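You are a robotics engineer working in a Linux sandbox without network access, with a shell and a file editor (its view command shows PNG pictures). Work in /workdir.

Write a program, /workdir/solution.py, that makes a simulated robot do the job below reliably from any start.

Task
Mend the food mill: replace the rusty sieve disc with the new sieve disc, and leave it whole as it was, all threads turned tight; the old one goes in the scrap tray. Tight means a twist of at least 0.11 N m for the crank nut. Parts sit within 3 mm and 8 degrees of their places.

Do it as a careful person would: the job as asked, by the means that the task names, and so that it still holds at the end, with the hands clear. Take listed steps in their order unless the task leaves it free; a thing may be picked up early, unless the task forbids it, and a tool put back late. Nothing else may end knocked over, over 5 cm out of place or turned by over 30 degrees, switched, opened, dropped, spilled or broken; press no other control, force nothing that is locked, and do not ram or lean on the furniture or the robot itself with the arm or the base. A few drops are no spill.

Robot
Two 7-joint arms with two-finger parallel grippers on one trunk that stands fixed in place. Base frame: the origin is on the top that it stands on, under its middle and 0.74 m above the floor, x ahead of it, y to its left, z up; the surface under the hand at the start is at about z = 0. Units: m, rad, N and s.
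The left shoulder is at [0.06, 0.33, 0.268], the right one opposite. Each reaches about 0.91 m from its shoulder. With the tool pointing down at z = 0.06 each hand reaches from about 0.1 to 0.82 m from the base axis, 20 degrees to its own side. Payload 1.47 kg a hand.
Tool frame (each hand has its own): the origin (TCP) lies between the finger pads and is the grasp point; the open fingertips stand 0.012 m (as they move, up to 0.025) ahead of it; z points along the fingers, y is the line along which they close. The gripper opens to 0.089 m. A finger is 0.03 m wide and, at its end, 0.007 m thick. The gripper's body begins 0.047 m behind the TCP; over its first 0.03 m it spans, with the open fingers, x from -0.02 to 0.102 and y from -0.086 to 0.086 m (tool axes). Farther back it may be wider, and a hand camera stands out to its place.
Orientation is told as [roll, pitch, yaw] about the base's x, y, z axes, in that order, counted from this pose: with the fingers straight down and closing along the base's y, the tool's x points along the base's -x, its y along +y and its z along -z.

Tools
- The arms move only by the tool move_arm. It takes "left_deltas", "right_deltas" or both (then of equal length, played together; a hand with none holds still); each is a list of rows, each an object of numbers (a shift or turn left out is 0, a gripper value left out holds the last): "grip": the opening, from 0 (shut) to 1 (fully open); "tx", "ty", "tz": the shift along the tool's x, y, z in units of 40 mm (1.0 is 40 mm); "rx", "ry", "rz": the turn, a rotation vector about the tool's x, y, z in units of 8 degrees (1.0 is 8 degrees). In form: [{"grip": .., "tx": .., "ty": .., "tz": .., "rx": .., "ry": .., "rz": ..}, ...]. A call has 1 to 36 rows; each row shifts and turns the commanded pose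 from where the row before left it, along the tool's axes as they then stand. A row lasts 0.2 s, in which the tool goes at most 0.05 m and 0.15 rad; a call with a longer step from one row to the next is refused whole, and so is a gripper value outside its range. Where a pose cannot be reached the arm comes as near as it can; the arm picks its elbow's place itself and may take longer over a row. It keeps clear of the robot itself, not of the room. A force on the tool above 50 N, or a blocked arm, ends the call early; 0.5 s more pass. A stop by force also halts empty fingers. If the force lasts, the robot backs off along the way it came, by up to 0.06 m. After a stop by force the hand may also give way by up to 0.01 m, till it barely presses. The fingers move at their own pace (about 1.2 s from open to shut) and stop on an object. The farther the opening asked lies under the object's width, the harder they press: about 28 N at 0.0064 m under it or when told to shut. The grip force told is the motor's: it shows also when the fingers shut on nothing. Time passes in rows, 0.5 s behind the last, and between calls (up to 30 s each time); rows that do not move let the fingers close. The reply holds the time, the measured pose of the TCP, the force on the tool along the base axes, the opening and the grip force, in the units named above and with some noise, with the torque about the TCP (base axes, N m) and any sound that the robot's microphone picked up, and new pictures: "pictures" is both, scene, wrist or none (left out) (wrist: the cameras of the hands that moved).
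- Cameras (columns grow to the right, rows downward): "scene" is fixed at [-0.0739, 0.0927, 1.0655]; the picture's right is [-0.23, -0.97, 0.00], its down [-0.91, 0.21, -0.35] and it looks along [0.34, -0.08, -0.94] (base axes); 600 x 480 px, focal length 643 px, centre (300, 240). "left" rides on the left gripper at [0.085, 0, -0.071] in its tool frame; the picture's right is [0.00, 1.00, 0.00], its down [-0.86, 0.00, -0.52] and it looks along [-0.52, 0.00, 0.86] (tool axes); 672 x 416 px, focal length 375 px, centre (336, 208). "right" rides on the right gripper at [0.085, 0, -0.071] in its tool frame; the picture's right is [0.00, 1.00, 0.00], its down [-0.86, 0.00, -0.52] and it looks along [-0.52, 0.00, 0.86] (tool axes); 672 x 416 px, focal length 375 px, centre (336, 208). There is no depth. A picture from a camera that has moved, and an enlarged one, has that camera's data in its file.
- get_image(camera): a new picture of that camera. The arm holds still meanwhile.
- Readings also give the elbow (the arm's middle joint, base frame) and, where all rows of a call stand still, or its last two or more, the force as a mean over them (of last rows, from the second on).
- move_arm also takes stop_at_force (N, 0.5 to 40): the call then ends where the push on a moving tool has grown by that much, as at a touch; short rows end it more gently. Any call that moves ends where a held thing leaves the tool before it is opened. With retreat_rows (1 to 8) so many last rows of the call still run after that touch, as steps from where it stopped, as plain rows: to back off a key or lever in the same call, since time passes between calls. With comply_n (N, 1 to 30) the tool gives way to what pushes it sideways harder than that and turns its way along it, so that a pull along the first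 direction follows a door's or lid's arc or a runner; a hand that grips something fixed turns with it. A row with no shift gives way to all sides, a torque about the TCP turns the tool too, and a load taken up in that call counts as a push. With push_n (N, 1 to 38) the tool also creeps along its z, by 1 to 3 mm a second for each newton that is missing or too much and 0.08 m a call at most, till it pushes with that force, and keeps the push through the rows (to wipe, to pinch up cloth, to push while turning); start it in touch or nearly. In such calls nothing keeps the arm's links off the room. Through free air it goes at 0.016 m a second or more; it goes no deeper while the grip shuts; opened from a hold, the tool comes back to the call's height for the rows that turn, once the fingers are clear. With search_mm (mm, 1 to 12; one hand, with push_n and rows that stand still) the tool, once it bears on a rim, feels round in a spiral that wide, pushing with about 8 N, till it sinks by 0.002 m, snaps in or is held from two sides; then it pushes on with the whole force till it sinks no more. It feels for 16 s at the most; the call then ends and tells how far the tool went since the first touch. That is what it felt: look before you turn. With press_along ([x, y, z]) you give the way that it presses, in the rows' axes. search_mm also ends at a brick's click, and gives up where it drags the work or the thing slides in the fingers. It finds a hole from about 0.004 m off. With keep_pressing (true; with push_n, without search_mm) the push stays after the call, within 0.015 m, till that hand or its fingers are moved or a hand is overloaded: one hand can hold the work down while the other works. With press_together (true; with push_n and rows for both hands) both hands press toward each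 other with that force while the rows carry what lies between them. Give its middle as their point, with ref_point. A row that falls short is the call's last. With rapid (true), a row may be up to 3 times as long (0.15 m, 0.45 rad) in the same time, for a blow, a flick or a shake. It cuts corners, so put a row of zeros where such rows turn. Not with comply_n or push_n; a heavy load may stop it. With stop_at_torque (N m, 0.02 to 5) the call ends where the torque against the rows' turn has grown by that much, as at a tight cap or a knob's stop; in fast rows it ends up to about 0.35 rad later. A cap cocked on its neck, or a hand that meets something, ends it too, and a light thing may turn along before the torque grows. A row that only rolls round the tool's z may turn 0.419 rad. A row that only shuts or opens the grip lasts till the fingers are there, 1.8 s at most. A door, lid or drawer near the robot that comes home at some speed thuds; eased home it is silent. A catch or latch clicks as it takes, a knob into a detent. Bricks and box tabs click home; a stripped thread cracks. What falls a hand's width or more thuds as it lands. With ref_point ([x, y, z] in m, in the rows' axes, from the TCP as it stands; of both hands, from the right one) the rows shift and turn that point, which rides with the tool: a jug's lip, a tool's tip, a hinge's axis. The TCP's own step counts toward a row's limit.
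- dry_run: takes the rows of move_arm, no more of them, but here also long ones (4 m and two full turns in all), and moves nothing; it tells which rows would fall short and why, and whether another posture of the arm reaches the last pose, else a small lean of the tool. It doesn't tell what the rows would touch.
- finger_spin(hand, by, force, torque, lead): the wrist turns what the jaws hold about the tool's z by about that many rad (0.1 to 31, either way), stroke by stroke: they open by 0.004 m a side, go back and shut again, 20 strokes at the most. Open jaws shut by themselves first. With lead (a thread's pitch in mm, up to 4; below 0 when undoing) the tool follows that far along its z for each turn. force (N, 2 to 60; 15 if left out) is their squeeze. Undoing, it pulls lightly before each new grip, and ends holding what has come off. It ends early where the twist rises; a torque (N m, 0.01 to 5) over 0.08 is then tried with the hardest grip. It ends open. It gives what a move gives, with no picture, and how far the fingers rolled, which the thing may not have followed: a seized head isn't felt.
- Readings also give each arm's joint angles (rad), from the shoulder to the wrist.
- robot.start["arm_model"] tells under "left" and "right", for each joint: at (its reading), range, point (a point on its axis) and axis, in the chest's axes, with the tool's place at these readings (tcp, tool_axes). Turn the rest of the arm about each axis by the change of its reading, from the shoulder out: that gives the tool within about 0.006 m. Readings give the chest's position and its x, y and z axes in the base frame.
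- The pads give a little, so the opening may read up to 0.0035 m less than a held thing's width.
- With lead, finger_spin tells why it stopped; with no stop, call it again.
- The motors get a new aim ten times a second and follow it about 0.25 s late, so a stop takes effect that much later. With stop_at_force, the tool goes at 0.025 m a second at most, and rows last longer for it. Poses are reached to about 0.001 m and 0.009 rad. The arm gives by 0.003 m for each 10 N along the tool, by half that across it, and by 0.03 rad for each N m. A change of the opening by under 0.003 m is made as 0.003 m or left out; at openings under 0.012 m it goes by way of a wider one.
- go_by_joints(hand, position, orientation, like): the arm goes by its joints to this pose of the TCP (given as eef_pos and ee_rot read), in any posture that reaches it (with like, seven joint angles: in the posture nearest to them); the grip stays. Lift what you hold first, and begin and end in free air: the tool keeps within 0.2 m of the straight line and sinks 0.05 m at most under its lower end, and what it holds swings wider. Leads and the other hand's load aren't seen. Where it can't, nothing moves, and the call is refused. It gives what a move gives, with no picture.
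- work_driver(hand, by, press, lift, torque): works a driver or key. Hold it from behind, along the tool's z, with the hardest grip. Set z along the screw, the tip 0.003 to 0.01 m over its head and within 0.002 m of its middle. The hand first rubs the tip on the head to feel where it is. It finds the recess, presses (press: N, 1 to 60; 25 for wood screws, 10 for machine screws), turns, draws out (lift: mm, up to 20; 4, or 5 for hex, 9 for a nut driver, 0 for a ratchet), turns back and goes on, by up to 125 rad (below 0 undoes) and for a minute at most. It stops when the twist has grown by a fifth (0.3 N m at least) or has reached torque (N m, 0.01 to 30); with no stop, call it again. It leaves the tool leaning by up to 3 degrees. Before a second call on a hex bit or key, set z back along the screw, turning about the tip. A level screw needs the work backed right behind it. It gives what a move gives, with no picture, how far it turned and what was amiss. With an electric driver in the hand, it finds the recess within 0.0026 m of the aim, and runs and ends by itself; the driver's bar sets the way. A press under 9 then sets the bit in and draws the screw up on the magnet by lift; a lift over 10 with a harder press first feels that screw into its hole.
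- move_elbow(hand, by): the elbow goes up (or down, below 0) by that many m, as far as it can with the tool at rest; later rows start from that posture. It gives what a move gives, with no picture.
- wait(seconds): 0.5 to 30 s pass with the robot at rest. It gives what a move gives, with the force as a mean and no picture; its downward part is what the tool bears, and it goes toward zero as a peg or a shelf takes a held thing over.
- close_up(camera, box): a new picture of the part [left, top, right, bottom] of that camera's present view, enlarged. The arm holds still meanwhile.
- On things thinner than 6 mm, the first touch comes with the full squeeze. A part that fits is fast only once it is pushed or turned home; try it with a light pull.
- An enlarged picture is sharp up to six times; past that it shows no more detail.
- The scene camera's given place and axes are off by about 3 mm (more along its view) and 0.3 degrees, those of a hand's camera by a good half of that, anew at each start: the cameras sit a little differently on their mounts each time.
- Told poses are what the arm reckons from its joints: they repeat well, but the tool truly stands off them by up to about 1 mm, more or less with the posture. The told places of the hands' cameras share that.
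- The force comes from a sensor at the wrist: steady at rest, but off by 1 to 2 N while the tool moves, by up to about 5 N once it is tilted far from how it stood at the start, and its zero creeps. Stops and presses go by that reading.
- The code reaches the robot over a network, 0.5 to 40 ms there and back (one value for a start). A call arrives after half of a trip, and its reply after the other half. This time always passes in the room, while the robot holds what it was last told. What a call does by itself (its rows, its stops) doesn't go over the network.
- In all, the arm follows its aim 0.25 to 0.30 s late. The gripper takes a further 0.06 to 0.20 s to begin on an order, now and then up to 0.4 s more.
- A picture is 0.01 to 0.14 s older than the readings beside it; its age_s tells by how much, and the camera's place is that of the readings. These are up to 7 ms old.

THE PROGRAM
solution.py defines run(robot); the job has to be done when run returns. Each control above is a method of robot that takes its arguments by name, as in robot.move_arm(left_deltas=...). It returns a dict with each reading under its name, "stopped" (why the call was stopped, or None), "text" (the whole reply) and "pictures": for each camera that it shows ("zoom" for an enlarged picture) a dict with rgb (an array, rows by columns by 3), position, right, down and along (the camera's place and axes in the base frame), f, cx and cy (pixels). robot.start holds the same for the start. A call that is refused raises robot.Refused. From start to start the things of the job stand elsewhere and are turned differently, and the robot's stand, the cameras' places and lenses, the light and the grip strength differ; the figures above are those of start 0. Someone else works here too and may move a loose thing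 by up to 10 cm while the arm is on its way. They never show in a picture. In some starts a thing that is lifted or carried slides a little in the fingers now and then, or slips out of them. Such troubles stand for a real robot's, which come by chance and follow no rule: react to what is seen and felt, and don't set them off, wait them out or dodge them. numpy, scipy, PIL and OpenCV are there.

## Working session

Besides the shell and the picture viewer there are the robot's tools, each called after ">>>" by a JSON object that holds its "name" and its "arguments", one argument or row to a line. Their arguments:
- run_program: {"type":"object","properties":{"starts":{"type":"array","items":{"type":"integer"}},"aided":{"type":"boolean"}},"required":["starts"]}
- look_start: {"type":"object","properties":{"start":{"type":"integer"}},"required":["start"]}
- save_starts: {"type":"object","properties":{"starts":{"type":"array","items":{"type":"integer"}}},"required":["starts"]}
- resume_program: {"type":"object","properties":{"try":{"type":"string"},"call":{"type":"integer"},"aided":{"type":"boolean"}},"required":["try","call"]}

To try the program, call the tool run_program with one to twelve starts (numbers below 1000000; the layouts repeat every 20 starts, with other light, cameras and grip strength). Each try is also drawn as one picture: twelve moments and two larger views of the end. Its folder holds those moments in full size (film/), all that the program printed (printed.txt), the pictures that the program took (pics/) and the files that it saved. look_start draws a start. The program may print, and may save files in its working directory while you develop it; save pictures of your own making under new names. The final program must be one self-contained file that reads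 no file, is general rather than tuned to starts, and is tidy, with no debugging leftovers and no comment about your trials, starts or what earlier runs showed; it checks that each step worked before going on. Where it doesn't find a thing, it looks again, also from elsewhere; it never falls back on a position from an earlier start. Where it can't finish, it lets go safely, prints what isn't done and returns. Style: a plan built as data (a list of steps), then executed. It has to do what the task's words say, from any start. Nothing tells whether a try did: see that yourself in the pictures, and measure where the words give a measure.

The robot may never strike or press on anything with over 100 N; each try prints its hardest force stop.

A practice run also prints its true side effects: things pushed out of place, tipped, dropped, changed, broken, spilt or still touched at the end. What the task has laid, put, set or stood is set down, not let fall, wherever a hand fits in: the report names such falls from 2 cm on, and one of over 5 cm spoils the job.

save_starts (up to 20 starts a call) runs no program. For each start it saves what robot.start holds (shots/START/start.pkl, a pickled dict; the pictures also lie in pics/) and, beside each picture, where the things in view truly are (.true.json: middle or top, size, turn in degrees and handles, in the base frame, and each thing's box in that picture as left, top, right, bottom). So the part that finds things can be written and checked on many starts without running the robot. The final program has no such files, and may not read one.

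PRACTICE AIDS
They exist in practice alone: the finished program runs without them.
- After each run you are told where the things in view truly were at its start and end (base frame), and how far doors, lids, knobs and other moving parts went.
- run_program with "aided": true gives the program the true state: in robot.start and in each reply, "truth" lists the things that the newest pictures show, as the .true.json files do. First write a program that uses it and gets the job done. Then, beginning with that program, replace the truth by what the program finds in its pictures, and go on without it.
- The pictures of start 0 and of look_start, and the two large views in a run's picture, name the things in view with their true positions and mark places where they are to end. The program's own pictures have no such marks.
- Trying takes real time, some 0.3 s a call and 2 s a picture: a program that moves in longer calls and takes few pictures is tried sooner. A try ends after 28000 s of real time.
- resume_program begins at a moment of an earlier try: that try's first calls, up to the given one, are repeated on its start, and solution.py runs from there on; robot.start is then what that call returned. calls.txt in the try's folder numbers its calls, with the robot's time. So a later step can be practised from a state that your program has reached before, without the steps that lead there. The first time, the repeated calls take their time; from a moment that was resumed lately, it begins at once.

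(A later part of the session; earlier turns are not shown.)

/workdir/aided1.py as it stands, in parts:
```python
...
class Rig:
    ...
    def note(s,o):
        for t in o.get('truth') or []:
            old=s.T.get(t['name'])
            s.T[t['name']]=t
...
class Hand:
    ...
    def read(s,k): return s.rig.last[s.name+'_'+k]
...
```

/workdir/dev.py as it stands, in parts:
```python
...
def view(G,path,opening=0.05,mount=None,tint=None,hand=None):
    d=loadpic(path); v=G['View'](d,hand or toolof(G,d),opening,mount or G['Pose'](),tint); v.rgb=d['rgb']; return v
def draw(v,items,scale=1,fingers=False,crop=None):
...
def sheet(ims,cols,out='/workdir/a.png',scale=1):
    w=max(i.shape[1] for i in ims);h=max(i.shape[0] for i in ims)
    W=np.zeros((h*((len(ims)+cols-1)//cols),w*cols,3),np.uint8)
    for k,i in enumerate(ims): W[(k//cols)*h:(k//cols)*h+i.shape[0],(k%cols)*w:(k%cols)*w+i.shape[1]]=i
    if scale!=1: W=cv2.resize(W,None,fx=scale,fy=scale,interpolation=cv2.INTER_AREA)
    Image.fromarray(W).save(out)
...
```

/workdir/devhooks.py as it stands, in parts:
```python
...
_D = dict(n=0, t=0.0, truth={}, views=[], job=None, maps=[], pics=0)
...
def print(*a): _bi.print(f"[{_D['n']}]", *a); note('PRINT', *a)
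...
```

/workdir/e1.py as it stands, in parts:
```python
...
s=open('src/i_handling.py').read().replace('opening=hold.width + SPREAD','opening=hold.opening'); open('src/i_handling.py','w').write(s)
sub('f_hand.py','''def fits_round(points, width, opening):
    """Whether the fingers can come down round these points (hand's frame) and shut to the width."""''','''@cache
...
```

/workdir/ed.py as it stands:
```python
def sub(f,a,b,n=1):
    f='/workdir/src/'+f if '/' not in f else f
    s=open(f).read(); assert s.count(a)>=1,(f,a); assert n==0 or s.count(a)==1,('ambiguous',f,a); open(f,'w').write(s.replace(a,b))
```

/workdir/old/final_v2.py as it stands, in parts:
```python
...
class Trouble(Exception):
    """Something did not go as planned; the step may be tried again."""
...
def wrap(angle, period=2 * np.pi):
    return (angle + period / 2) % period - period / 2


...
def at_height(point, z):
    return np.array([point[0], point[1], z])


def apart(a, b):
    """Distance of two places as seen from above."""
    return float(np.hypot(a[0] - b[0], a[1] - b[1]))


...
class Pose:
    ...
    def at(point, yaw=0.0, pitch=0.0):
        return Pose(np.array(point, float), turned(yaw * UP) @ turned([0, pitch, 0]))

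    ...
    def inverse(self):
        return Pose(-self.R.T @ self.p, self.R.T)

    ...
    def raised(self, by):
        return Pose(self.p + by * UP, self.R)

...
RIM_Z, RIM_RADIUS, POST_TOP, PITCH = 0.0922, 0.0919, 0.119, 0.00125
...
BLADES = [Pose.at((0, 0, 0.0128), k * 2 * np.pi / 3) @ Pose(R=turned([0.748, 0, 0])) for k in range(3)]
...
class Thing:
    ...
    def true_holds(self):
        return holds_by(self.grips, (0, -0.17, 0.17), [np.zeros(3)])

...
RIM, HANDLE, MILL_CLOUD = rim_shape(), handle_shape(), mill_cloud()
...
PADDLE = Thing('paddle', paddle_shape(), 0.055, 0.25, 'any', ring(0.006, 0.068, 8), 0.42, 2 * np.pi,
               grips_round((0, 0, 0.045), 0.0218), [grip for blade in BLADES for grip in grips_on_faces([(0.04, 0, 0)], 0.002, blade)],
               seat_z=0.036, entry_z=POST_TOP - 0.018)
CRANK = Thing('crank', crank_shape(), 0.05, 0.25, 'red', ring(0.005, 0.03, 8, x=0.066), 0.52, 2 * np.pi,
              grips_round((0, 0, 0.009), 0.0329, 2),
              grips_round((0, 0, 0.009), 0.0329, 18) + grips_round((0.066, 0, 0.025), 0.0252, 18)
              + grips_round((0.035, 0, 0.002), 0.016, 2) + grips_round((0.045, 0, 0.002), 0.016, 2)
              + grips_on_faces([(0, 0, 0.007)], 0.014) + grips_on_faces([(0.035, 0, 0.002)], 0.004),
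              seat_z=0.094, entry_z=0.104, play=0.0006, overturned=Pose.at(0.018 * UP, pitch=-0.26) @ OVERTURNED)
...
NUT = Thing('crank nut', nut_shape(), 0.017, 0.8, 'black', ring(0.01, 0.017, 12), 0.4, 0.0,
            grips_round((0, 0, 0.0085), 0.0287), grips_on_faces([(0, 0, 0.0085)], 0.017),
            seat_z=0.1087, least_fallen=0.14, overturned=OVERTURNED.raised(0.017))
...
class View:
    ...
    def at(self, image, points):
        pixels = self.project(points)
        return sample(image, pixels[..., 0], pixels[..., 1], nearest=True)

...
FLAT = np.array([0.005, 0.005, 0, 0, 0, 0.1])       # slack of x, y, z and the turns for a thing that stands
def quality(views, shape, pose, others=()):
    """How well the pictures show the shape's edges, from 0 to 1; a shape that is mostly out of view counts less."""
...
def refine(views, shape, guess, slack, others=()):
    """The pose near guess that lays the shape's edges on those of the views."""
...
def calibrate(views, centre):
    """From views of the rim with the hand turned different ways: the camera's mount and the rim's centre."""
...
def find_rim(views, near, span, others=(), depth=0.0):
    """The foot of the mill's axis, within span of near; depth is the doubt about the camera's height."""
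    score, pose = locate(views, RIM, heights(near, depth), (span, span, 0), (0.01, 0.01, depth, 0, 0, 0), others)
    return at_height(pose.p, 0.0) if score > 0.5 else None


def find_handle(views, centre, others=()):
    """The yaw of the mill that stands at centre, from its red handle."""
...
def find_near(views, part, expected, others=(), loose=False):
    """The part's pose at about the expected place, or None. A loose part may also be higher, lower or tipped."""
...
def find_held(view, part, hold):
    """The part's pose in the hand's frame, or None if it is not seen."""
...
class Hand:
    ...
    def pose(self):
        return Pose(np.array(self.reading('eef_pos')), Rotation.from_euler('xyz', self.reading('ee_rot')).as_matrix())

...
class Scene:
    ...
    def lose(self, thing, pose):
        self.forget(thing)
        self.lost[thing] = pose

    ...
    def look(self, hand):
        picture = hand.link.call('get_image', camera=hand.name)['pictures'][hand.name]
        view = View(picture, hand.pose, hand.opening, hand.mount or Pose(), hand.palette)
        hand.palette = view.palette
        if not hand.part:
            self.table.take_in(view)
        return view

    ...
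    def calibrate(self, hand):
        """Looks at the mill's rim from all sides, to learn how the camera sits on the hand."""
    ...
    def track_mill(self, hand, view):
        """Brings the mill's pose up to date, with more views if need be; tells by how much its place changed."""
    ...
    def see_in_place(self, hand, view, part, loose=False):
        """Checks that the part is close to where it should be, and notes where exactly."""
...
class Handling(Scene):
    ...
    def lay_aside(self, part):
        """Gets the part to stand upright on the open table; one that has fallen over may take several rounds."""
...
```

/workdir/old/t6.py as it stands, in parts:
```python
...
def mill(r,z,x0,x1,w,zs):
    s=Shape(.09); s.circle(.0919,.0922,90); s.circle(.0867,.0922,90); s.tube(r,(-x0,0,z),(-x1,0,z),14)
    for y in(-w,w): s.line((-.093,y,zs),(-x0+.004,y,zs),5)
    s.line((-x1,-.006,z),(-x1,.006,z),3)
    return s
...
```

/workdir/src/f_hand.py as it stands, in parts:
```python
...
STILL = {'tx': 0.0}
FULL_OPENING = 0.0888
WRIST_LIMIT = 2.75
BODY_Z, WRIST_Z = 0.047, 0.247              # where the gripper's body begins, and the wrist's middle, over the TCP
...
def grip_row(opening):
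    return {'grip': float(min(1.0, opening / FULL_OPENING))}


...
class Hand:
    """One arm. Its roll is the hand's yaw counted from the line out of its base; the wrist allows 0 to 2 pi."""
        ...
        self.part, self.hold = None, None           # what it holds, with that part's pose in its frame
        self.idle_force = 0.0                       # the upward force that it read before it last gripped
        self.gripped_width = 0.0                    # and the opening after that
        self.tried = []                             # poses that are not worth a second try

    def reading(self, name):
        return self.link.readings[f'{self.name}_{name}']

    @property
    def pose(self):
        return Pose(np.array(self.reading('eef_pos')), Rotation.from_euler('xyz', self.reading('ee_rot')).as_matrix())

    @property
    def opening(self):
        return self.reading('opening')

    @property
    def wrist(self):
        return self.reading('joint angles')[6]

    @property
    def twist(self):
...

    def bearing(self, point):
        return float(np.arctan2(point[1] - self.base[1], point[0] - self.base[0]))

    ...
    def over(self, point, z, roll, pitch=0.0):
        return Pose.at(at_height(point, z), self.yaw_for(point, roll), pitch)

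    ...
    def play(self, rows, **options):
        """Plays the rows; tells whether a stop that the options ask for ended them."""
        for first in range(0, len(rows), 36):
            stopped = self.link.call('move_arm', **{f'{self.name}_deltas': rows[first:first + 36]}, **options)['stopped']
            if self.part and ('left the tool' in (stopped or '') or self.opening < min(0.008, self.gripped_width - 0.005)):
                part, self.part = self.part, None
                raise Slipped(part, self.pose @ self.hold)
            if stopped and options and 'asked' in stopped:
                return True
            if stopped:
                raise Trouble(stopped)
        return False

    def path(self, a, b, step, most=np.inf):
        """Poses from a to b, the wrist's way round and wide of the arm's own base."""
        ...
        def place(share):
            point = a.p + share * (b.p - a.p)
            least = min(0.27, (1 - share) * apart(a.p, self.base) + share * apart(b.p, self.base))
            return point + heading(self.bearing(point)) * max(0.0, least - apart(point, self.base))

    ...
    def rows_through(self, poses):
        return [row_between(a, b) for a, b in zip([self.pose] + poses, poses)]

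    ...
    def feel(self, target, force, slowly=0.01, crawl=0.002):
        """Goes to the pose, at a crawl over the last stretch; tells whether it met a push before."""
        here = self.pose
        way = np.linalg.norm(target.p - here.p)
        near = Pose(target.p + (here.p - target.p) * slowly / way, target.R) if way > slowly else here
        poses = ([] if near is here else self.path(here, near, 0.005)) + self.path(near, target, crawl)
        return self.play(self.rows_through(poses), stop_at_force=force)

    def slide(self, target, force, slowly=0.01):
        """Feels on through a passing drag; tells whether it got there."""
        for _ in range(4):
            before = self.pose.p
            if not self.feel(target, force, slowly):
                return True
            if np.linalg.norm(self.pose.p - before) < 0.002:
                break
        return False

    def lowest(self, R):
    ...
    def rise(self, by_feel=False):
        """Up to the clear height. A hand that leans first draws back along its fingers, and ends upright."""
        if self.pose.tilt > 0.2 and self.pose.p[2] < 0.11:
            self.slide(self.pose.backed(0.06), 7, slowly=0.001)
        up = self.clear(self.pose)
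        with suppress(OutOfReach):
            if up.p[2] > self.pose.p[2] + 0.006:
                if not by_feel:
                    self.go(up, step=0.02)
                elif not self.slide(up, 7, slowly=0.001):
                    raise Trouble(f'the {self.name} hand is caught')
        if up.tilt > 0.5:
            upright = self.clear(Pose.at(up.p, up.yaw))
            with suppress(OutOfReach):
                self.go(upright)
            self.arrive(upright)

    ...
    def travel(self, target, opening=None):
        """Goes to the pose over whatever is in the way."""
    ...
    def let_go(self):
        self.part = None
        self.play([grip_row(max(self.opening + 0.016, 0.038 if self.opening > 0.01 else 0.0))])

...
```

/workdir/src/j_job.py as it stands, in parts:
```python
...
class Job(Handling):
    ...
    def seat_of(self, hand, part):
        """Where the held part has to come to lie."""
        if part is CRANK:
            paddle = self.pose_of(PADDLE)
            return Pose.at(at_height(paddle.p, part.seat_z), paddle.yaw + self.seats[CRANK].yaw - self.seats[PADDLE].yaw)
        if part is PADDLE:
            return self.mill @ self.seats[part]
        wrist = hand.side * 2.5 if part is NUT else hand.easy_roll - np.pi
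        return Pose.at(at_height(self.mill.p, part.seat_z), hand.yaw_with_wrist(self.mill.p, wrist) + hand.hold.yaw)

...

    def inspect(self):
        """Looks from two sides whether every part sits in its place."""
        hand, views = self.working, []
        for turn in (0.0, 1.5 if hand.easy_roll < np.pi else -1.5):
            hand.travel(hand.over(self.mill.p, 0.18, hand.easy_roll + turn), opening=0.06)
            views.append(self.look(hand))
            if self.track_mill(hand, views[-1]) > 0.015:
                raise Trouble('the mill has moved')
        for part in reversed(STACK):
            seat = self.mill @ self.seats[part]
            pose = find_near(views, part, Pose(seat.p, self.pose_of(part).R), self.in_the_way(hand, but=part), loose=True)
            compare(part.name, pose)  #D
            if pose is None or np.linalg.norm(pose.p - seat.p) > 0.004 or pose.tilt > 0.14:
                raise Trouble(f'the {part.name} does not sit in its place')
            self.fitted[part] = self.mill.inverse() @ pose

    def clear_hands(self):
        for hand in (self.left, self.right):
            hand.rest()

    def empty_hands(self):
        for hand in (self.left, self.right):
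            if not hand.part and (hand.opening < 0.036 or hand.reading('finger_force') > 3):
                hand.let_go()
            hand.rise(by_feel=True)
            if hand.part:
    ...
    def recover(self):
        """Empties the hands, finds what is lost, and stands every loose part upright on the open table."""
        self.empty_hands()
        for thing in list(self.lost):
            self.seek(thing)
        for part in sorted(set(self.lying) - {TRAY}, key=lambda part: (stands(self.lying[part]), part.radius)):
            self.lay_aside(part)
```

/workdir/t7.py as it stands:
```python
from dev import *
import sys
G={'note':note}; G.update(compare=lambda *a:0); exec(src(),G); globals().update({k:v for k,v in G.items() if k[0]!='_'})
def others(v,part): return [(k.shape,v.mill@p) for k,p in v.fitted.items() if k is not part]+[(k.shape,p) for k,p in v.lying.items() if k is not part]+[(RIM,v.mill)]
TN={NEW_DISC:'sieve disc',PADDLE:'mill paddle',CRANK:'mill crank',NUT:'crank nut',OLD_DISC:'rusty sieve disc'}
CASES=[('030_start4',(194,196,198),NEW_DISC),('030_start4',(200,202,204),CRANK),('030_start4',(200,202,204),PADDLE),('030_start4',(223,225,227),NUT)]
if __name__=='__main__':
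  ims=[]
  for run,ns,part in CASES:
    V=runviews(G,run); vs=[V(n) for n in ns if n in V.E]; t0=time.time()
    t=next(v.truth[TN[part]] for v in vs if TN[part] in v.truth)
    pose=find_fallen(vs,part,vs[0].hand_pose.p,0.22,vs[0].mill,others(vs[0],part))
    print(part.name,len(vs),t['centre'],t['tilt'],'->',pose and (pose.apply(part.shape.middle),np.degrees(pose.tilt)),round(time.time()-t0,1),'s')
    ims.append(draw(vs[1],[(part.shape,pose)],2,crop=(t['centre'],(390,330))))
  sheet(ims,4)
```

```bash
cd /workdir; python3 - <<'E'
import glob,os
calls=[l.split() for l in open('runs/054_start300/calls.txt')]
g=[c for c in calls if c[-1]=='get_image']
F=sorted([int(os.path.basename(f).split('_')[0]) for f in glob.glob('runs/054_start300/pics/*.png') if '/000_' not in f])
print(len(g),len(F)); print([(f,c[0]) for f,c in zip(F,g)][36:62])
E
cat > solution.py <<'E'
import numpy as np
def show(tag, r):
    print(tag, r['t'], np.round(r['right_eef_pos'],4), np.round(np.degrees(r['right_ee_rot']),1), 'F', r['right_force'], r['right_opening'], r['right_joint angles'], r.get('stopped'))
def run(robot):
    show('start', robot.start)
    r = robot.get_image(camera='right')
    for t in r.get('truth') or []: print(t['name'], t.get('centre'), t.get('yaw'), t.get('tilt'))
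    r = robot.close_up(camera='right', box=[200,100,480,360])
E
```

```text
144 144
[(277, '238'), (292, '252'), (299, '258'), (305, '264'), (318, '276'), (323, '281'), (327, '285'), (337, '294'), (346, '303'), (350, '306'), (358, '314'), (369, '324'), (378, '333'), (381, '336'), (390, '344'), (439, '391'), (445, '397'), (449, '401'), (452, '404'), (457, '408'), (506, '456'), (508, '458'), (510, '460'), (518, '467'), (521, '470'), (529, '478')]
```

```bash
cd /workdir; cat solution.py | head -20
```

```text
import numpy as np
def show(tag, r):
    print(tag, r['t'], np.round(r['right_eef_pos'],4), np.round(np.degrees(r['right_ee_rot']),1), 'F', r['right_force'], r['right_opening'], r['right_joint angles'], r.get('stopped'))
def run(robot):
    show('start', robot.start)
    r = robot.get_image(camera='right')
    for t in r.get('truth') or []: print(t['name'], t.get('centre'), t.get('yaw'), t.get('tilt'))
    r = robot.close_up(camera='right', box=[200,100,480,360])
```

>>> {"name": "resume_program", "arguments": {
  "try": "054_start300",
  "call": 344,
  "aided": true
}}

```text
start 300: the program ran to its end; ended at 647 s after 2 calls; force stops 0; side effects: mill crank is still touched; picture: runs/056_start300/film.png
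truly, at the start (base frame, m): food mill bowl middle [0.265, -0.015, 0.059], turned -142.0 degrees; sieve disc middle [0.349, -0.301, 0.01], turned -163.0 degrees; mill paddle middle [0.212, -0.045, 0.07], turned -142.0 degrees; mill crank middle [0.193, -0.059, 0.11], turned -142.0 degrees; crank nut middle [0.219, -0.04, 0.117], turned -142.0 degrees; rusty sieve disc middle [0.219, -0.04, 0.042], turned -142.0 degrees; scrap tray inside top [0.3, 0.27, 0.004], turned -90.0 degrees; leaflet middle [0.572, -0.148, 0.133], turned -88.0 degrees; scrap tray middle [0.3, 0.27, 0.01], turned -90.0 degrees
truly, at the end (base frame, m): food mill bowl middle [0.337, -0.148, 0.059], turned 141.0 degrees; sieve disc middle [0.251, 0.078, 0.01], turned -103.0 degrees; mill paddle middle [0.255, 0.084, 0.038], turned 66.0 degrees; mill crank middle [0.264, 0.106, 0.164], turned 66.0 degrees; rusty sieve disc middle [0.444, 0.219, 0.01], turned -80.0 degrees; scrap tray middle [0.307, 0.256, 0.01], turned -92.0 degrees; leaflet middle [0.583, -0.152, 0.133], turned -90.0 degrees
start 647.0 [0.252  0.0777 0.1715] [ 0.000e+00  1.000e-01 -1.139e+02] F [0.5, 0.4, -0.7] 0.0328 [0.688, 0.003, 0.443, 2.21, -0.002, 0.927, -0.021] None
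food mill bowl [0.337, -0.148, 0.059] 141.0 0
sieve disc [0.251, 0.078, 0.01] -103.0 0
mill paddle [0.255, 0.084, 0.038] 66.0 0
mill crank [0.264, 0.106, 0.164] 66.0 0
rusty sieve disc [0.444, 0.219, 0.01] -80.0 0
scrap tray [0.307, 0.256, 0.01] -92.0 0
leaflet [0.583, -0.152, 0.133] -90.0 0
```

```bash
cd /workdir; cp old/final_v2.py solution.py; cat > t29.py <<'E'
from t7 import *
P='runs/054_start300/pics/%03d_right.png'
pal=view(G,P%15,0.0888).palette
vs=[view(G,P%n,0.05,None,pal) for n in (29,32,36,40)]
c=find_rim([vs[0]],np.array([.219,-.04,0]),0.02,depth=0.008)
mount,c=calibrate(vs,c); print('mount',mount.p*1e3,c)
ims=[]
for n,op in ((358,.022),(369,.038),(390,.033),(457,.033),(529,.033),(595,.033)):
    v=view(G,P%n,op,mount,pal); oth=[]
    if n>380:
        h=find_held(v,CRANK,CRANK.true_holds[0].pose if abs(CRANK.true_holds[0].pose.yaw)<1 else CRANK.true_holds[3].pose) or find_held(v,CRANK,Pose.at((0,0,-.028),np.pi)); oth=[(CRANK.shape,v.hand_pose@h)]
        print('crank yaw',np.degrees((v.hand_pose@h).yaw))
    c=find_rim([v],np.array([.256,.085,0]),0.02,oth); y=find_handle([v],c,oth); print(n,'mill',c,y and np.degrees(y))
    oth.append((RIM,Pose(c)))
    if n==358: ims.append(draw(v,[(RIM,Pose(c))])); continue
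    best=find_near([v],PADDLE,Pose.at(at_height(c,.036),np.radians(66)),oth,loose=n==369)
    for k in range(3):
        p=refine([v],PADDLE.shape,Pose.at(at_height(c,.036),best.yaw+k*2*np.pi/3),FLAT,oth); print('   twin',np.degrees(p.yaw).round(1),round(quality([v],PADDLE.shape,p,oth),3),p.p*1e3)
    ims.append(draw(v,[(PADDLE.shape,best,oth)],3,crop=(at_height(c,.06),(672,560))))
sheet(ims,3)
E
export OMP_NUM_THREADS=1 OPENBLAS_NUM_THREADS=1; python3 t29.py
```

```text
     . rim 0.885 [ 0.2177 -0.0409 -0.0024]
mount [-1.8828 -0.1208 -2.9839] [ 0.219  -0.0387  0.    ]
     . rim 0.71 [0.2517 0.078  0.    ]
     . handle 0.944 65.585
358 mill [0.2517 0.078  0.    ] 65.58498391733075
     . rim 0.924 [0.252  0.0779 0.    ]
     . handle 0.872 65.454
369 mill [0.252  0.0779 0.    ] 65.45419241343416
     . near paddle 0.633 [251.594   78.0556  34.0197] 66.17 [-0.0016  0.2069 -0.    ] 1
   twin 66.1 0.599 [252.2386  77.5533  36.    ]
   twin -173.9 0.463 [252.2497  77.5124  36.    ]
   twin -53.9 0.455 [252.3113  77.422   36.    ]
     . held crank 0.595 [ -0.1429  -0.1342 -27.9011] [-0.0477  0.0769  0.    ] -2.839 | 0.579 [ -0.1752  -0.1053 -27.8467] [ 0.0625 -0.0064  0.    ] 0.477
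     . held crank 0.595 [ -0.1429  -0.1342 -27.9011] [-0.0477  0.0769  0.    ] -2.839 | 0.579 [ -0.1752  -0.1053 -27.8467] [ 0.0625 -0.0064  0.    ] 0.477
crank yaw -116.37141411666309
     . rim 0.872 [0.2514 0.0777 0.    ]
390 mill [0.2514 0.0777 0.    ] None
     . near paddle 0.197 [251.8189  77.7877  36.    ] -173.383 [ 0.  0. -0.] 2Traceback (most recent call last):
  File "/workdir/t29.py", line 18, in <module>
    p=refine([v],PADDLE.shape,Pose.at(at_height(c,.036),best.yaw+k*2*np.pi/3),FLAT,oth); print('   twin',np.degrees(p.yaw).round(1),round(quality([v],PADDLE.shape,p,oth),3),p.p*1e3)
                                                        ^^^^^^^^
AttributeError: 'NoneType' object has no attribute 'yaw'
```

View /workdir/a.png

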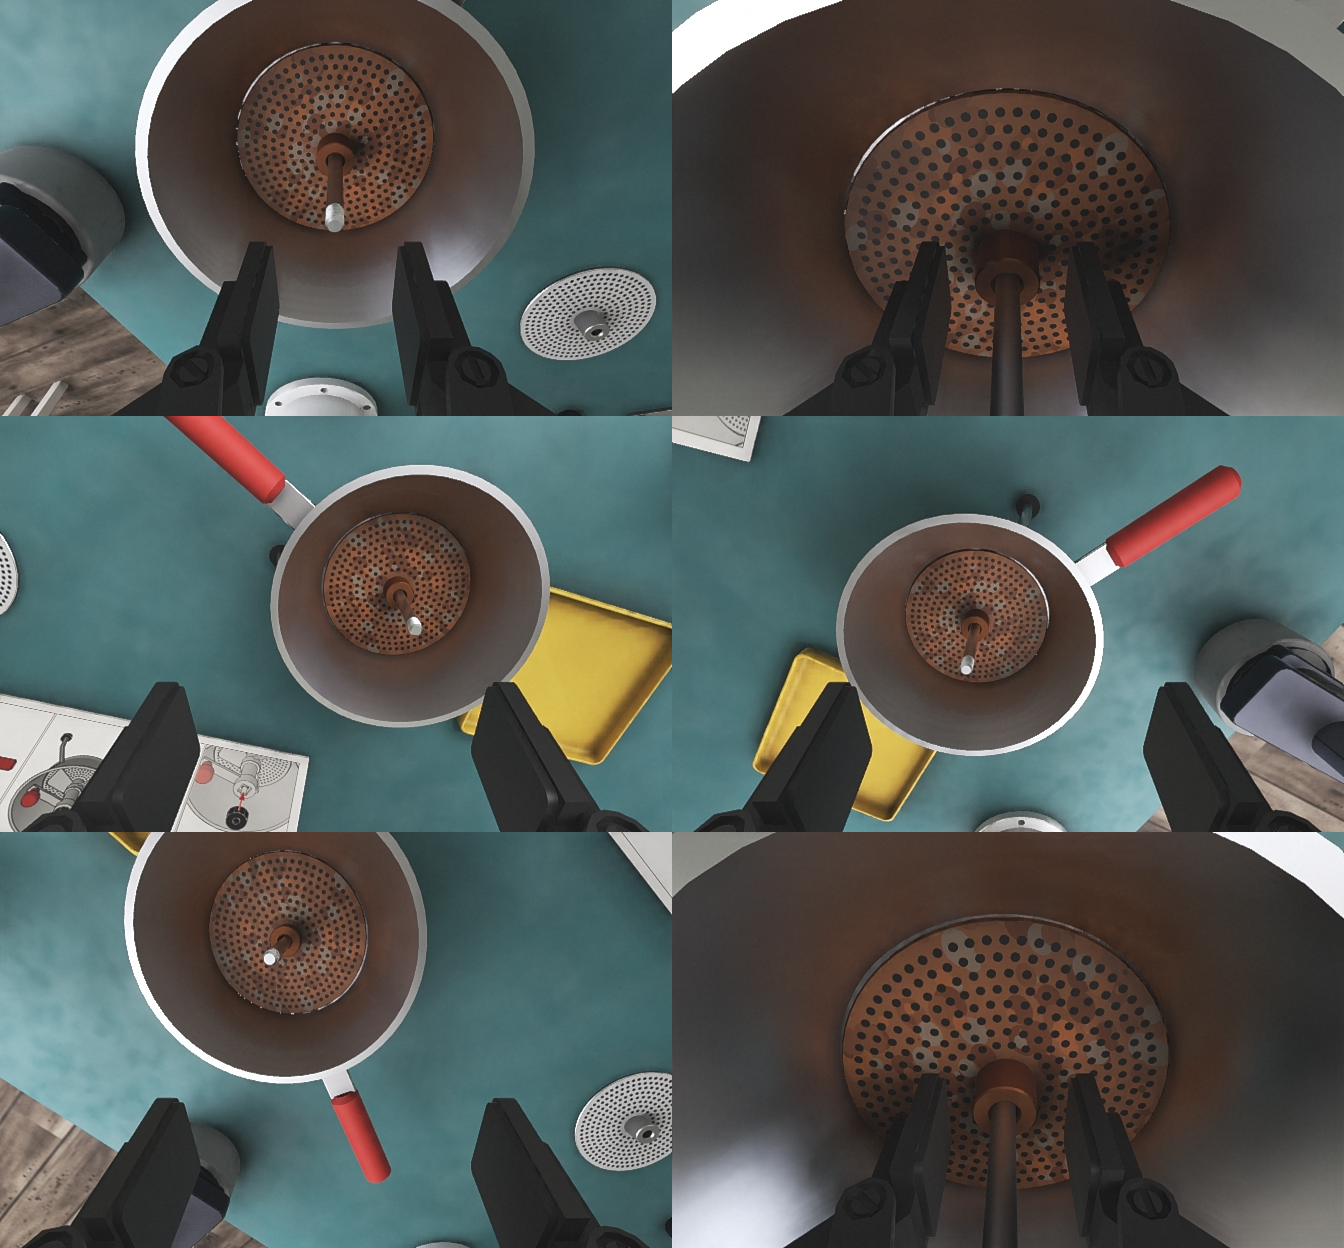

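```bash
cd /workdir; python3 - <<'E'
s=open('t29.py').read()
s=s.replace("find_held(v,CRANK,CRANK.true_holds[0].pose if abs(CRANK.true_holds[0].pose.yaw)<1 else CRANK.true_holds[3].pose) or ","")
s=s.replace("best=find_near([v],PADDLE,Pose.at(at_height(c,.036),np.radians(66)),oth,loose=n==369)","best=find_near([v],PADDLE,Pose.at(at_height(c,.036),np.radians(66 if n<400 else 186)),oth,loose=n==369) or Pose.at(at_height(c,.036),np.radians(66))")
open('t29.py','w').write(s)
E
export OMP_NUM_THREADS=1 OPENBLAS_NUM_THREADS=1; python3 t29.py | grep -v held
```

```text
     . rim 0.885 [ 0.2177 -0.0409 -0.0024]
mount [-1.8828 -0.1208 -2.9839] [ 0.219  -0.0387  0.    ]
     . rim 0.71 [0.2517 0.078  0.    ]
     . handle 0.944 65.585
358 mill [0.2517 0.078  0.    ] 65.58498391733075
     . rim 0.924 [0.252  0.0779 0.    ]
     . handle 0.872 65.454
369 mill [0.252  0.0779 0.    ] 65.45419241343416
     . near paddle 0.633 [251.594   78.0556  34.0197] 66.17 [-0.0016  0.2069 -0.    ] 1
   twin 66.1 0.599 [252.2386  77.5533  36.    ]
   twin -173.9 0.463 [252.2497  77.5124  36.    ]
   twin -53.9 0.455 [252.3113  77.422   36.    ]
crank yaw 68.70787518529269
     . rim 0.866 [0.2514 0.0777 0.    ]
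     . handle 0.881 65.619
390 mill [0.2514 0.0777 0.    ] 65.61875751568837
     . near paddle 0.48 [251.986   77.6908  36.    ] -173.603 [0. 0. 0.] 2
   twin -173.7 0.476 [251.9892  77.6633  36.    ]
   twin -53.6 0.443 [251.9102  77.6459  36.    ]
   twin 66.3 0.462 [251.9698  77.6607  36.    ]
crank yaw -173.6978352184496
     . rim 0.857 [0.2517 0.0776 0.    ]
     . handle 0.881 65.792
457 mill [0.2517 0.0776 0.    ] 65.79152624591428
     . near paddle 0.6 [251.8098  77.1859  36.    ] -173.348 [ 0.  0. -0.] 1
   twin -173.4 0.6 [251.8141  77.1828  36.    ]
   twin -53.4 0.601 [251.8241  77.2006  36.    ]
   twin 66.7 0.592 [251.8239  77.1317  36.    ]
crank yaw -173.5553304265718
     . rim 0.868 [0.2518 0.0774 0.    ]
     . handle 0.908 65.722
529 mill [0.2518 0.0774 0.    ] 65.72229673586135
     . near paddle 0.656 [251.7438  76.9301  36.    ] -173.329 [0. 0. 0.] 1
   twin -173.3 0.657 [251.7439  76.9298  36.    ]
   twin -53.3 0.627 [251.7457  76.8958  36.    ]
   twin 66.7 0.636 [251.7345  76.8805  36.    ]
crank yaw -173.68111394453652
     . rim 0.859 [0.2519 0.0775 0.    ]
     . handle 0.898 65.761
595 mill [0.2519 0.0775 0.    ] 65.76111767670794
     . near paddle 0.615 [251.9832  77.2975  36.    ] -173.377 [0. 0. 0.] 1
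   twin -173.4 0.615 [251.9829  77.3001  36.    ]
   twin -53.4 0.623 [251.9886  77.2669  36.    ]
   twin 66.7 0.611 [251.9853  77.2544  36.    ]
```

View /workdir/a.png

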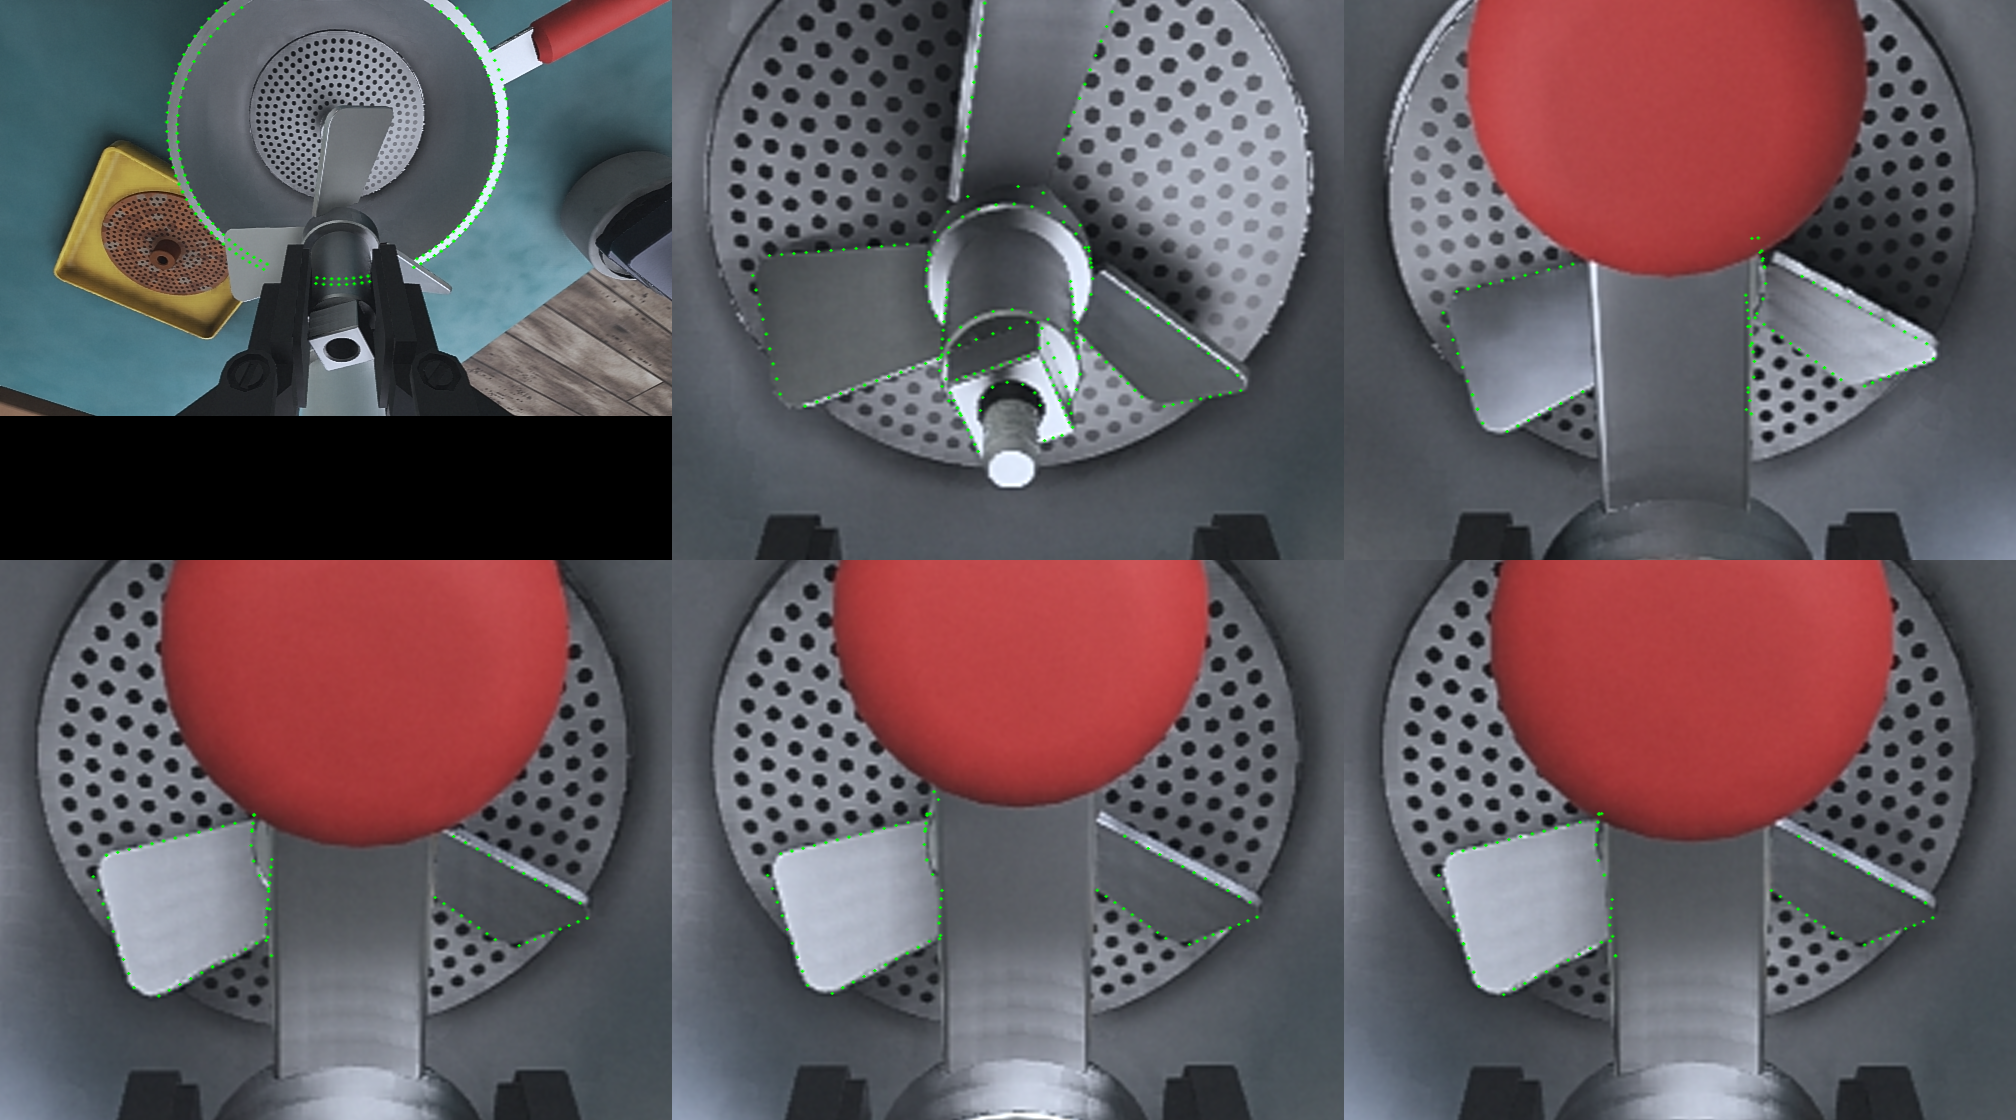

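```bash
cd /workdir; cat runs/04[79]_*/log.txt runs/05[23]_*/log.txt | grep ' tug ' | awk '{print $NF}' | sort -n | awk '{a[NR]=$1} END{print NR,a[1],a[int(NR*.02)],a[int(NR/2)],a[int(NR*.98)],a[NR]}'; cat runs/04[79]_*/log.txt runs/05[23]_*/log.txt | grep ' down ' | head -12;  cat runs/04[68]_*/log.txt | grep ' tug ' | awk '{print $NF}' | sort -n | awk '{a[NR]=$1} END{print NR,a[1],a[int(NR*.02)],a[int(NR/2)],a[int(NR*.98)],a[NR]}'; cat ed.py build.py; cat xdrop.py xloop.py
```

```text
942 -0.9 -0.5 0.1 0.6 0.9
  [214 409s] down -0.0007 [0.1, 0.4, -0.6]
  [239 451s] down -0.0003 [-0.3, 0.3, 0.8]
  [271 503s] down 0.0003 [-0.5, 0.3, 1.1]
  [209 399s] down 0.0004 [-0.2, 0.4, -1.0]
  [250 475s] down -0.0003 [-0.2, 0.1, 4.0]
  [275 517s] down 0.0 [-0.4, 0.1, 0.6]
  [217 403s] down 0.0001 [-0.1, 0.4, -0.6]
  [238 439s] down 0.0128 [-1.2, 0.5, 1.0]
  [267 492s] down -0.0001 [-1.0, 0.0, 0.2]
  [300 546s] down 0.0001 [-0.8, 0.1, 0.7]
  [216 401s] down -0.0002 [0.9, -0.2, -0.6]
  [243 446s] down 0.0109 [0.2, 0.0, -1.2]
207 -0.9 -0.9 0.0 0.5 0.5
def sub(f,a,b,n=1):
    f='/workdir/src/'+f if '/' not in f else f
    s=open(f).read(); assert s.count(a)>=1,(f,a); assert n==0 or s.count(a)==1,('ambiguous',f,a); open(f,'w').write(s.replace(a,b))
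import glob, sys, re
s=''.join(open(f).read() for f in sorted(glob.glob('/workdir/src/*.py')))
if 'final' in sys.argv: s=''.join(l for l in s.splitlines(True) if not l.rstrip().endswith('#D'))
else:
    s+=open('/workdir/devhooks.py').read()
    for f in sys.argv[1:]:
        s+= "\n_RESUME = %r\n" % open(f).read() if f.endswith('.txt') else open(f).read()
compile(s,'solution.py','exec'); open('/workdir/solution.py','w').write(s); print(len(s.splitlines()),'lines')

# forced drops, for testing the recovery
_DROP_P, _DROP_ONLY, _DROP_SEED, _DROP_SHARE = 0.35, None, 0, None
_go = Hand.go
_dropped = dict(seen=set(), rng=None)
def _go_drop(self, target, step=0.035, opening=None):
    if self.part and apart(self.pose.p, target.p) > 0.06 and _D.get('step') and self.part in (_D['step'].arguments or (NUT,)):
        key = _D['step'].aim
        if _dropped['rng'] is None: _dropped['rng'] = np.random.default_rng(_DROP_SEED + int(abs(self.link.robot.start['left_eef_pos'][0] * 1e4 + self.link.robot.start['right_eef_pos'][1] * 1e7)))
        if key not in _dropped['seen']:
            _dropped['seen'].add(key); rng = _dropped['rng']
            chance, share = rng.random(), float(np.clip(rng.uniform(-0.2, 1.1), 0, 1))
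            share = share if _DROP_SHARE is None else _DROP_SHARE
            if chance < _DROP_P and (_DROP_ONLY is None or any(w in key for w in _DROP_ONLY)):
                rows = self.rows_through(self.path(self.pose, target, step)); k = int(share * len(rows))
                print('FORCED DROP', self.part.name, round(share, 2))
                part = self.part; self.part = None
                self.play(rows[:k] + [dict(row, **grip_row(self.opening + 0.008)) for row in (rows[k:] + [STILL] * 4)[:4]])
                self.part = part
                self.play([grip_row(0.0)])
    return _go(self, target, step, opening)
Hand.go = _go_drop

# repeated drops over the mill, for testing the recovery
STACK = (OLD_DISC, PADDLE, CRANK, NUT)
_LOOP, _LOOP_SEED, _LOOP_SPREAD = [NUT] * 3 + [CRANK] * 2 + [PADDLE] * 3 + [OLD_DISC] * 3, 100, 0.025
_done = set()
def _drop(job, part, k):
    if k in _done: return print('CYCLE OK', part.name)
    for upper in reversed(STACK[STACK.index(part) + 1:]): job.lay_aside(upper)
    for lower in STACK[:STACK.index(part)]: job.fit(lower)
    rng = np.random.default_rng(_LOOP_SEED + k + int(abs(job.left.link.robot.start['left_eef_pos'][0] * 1e4 + job.left.link.robot.start['right_eef_pos'][1] * 1e7)))
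    hand = job.fetch(part)
    pose = hand.clear(hand.over(job.mill.p + np.r_[rng.normal(0, _LOOP_SPREAD, 2), 0], 0.1, rng.uniform(1, 5.3)))
    hand.travel(pose.raised(0.03))
    side = rng.normal(0, 0.008, 2) * (rng.random() < 0.5)
    rows = hand.rows_through([Pose(pose.p + np.r_[side * j, 0.03 - 0.0 * j], pose.R) for j in range(1, 5)])
    hand.go(pose); hand.part = None
    hand.play([dict(row, **grip_row(hand.opening + 0.008)) for row in rows[1:]]); hand.play([grip_row(0.0)])
    _done.add(k); raise Slipped(part, hand.pose @ hand.hold)
def _loop(): PLAN[3:] = [Step(f'drop {k} {part.name}', _drop, (part, k), tries=9) for k, part in enumerate(_LOOP)]
_loop()
```

```bash
cd /workdir; python3 - <<'E'
from ed import sub
sub('f_hand.py', """FULL_OPENING = 0.0888
""", """FULL_OPENING, EMPTY_OPENING = 0.0888, 0.0105    # under the second, the fingers hold the post at the most
""")
sub('f_hand.py', "self.opening < min(0.008, self.gripped_width - 0.005)", "self.opening < min(EMPTY_OPENING, self.gripped_width - 0.005)")
sub('f_hand.py', """    def bearing(self, point):""", """    @property
    def is_laden(self):
        \"\"\"Whether much more than a part hangs on the fingers.\"\"\"
        return self.pose.tilt < 0.3 and self.reading('finger_force') > 3 and self.reading('force')[2] < -3.5

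    def bearing(self, point):""")
sub('f_hand.py', """            if not self.feel(target, force, slowly):
                return True
            if np.linalg.norm(self.pose.p - before) < 0.002:
                break
""", """            if not self.feel(target, force, slowly):
                return not self.is_laden
            note('drag', self.pose.p, target.p, self.reading('force'), self.opening)  #D
            if np.linalg.norm(self.pose.p - before) < 0.002 or self.is_laden:
                break
""")
sub('f_hand.py', "elif not self.slide(up, 7, slowly=0.001):", "elif not self.slide(up, 4, slowly=0.001):")
sub('j_job.py', """                if part is CRANK:
                    self.see_in_place(hand, view, PADDLE)
""", """                if part is CRANK:       # it may hide the paddle's square, and the blades look alike
                    before = self.fitted[PADDLE].yaw
                    seen = self.mill.inverse() @ self.see_in_place(hand, view, PADDLE)
                    self.fitted[PADDLE] = Pose.at(seen.p, before + wrap(seen.yaw - before, 2 * np.pi / len(BLADES)))
""")
sub('j_job.py', """    def inspect(self):
        \"\"\"Looks from two sides whether every part sits in its place.\"\"\"
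        hand, views = self.working, []
        for turn in (0.0, 1.5 if hand.easy_roll < np.pi else -1.5):
            hand.travel(hand.over(self.mill.p, 0.18, hand.easy_roll + turn), opening=0.06)
            views.append(self.look(hand))
            if self.track_mill(hand, views[-1]) > 0.015:
                raise Trouble('the mill has moved')
""", """    def look_into_mill(self, hand, turn=0.0):
        hand.travel(hand.over(self.mill.p, 0.18, hand.easy_roll + turn), opening=0.06)
        view = self.look(hand)
        if self.track_mill(hand, view) > 0.015:
            raise Trouble('the mill has moved')
        return view

    def inspect(self):
        \"\"\"Looks from two sides whether every part sits in its place.\"\"\"
        hand = self.working
        views = [self.look_into_mill(hand, turn) for turn in (0.0, 1.5 if hand.easy_roll < np.pi else -1.5)]
""")
sub('j_job.py', """        for hand in (self.left, self.right):
            if not hand.part and (""", """        for hand in (self.left, self.right):
            if hand.is_laden:       # the mill has come up too, and is set back down
                hand.feel(hand.pose.raised(-0.1), -hand.reading('force')[2], slowly=0.1)
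                note('unloaded', hand.pose.p, hand.reading('force'))  #D
                if hand.part:
                    self.lose(hand.part, hand.pose @ hand.hold)
                hand.let_go()
            elif not hand.part and (""")
sub('j_job.py', """            self.lay_aside(part)
""", """            self.lay_aside(part)
        if PADDLE in self.fitted and CRANK not in self.fitted:      # a knock may have turned it
            self.see_in_place(self.working, self.look_into_mill(self.working), PADDLE, loose=True)
""")
E
cat > xpost.py <<'E'

# a part leaves the fingers while it is on the post, for testing the recovery
_post = dict(seen=set(), rng=None)
_feel = Hand.feel
def _feel_drop(self, target, force, slowly=0.01, crawl=0.002):
    job = _D['job']
    if self.part and job and job.mill is not None and apart(self.pose.p, job.mill.p) < 0.01 and abs(target.p[2] - self.pose.p[2]) > 0.02 and self.part is not NUT:
        up = target.p[2] > self.pose.p[2]
        bottom = (self.pose @ self.hold).p[2]
        key = self.part.name, up
        if _post['rng'] is None: _post['rng'] = np.random.default_rng(int(abs(self.link.robot.start['left_eef_pos'][0] * 1e4 + self.link.robot.start['right_eef_pos'][1] * 1e7)))
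        if key not in _post['seen'] and bottom < POST_TOP - 0.004:
            _post['seen'].add(key)
            if _post['rng'].random() < (0.8 if up else 0.4):
                rows = self.rows_through(self.path(self.pose, target, 0.005))
                k = int(_post['rng'].uniform(0.05, 0.5 if up else 0.9) * min(len(rows), (POST_TOP - bottom) / 0.005 if up else 99))
                print('FORCED DROP', key, k, len(rows))
                part = self.part; self.part = None
                if k: self.play(rows[:k])
                self.play([grip_row(self.opening + 0.006)]); self.play([grip_row(0.0)])
                self.part = part
                if self.opening < 0.004: self.play([STILL])
                return self.play(rows[k:], stop_at_force=force)
    return _feel(self, target, force, slowly, crawl)
Hand.feel = _feel_drop
E
python3 build.py xpost.py
```

```text
2381 lines
```

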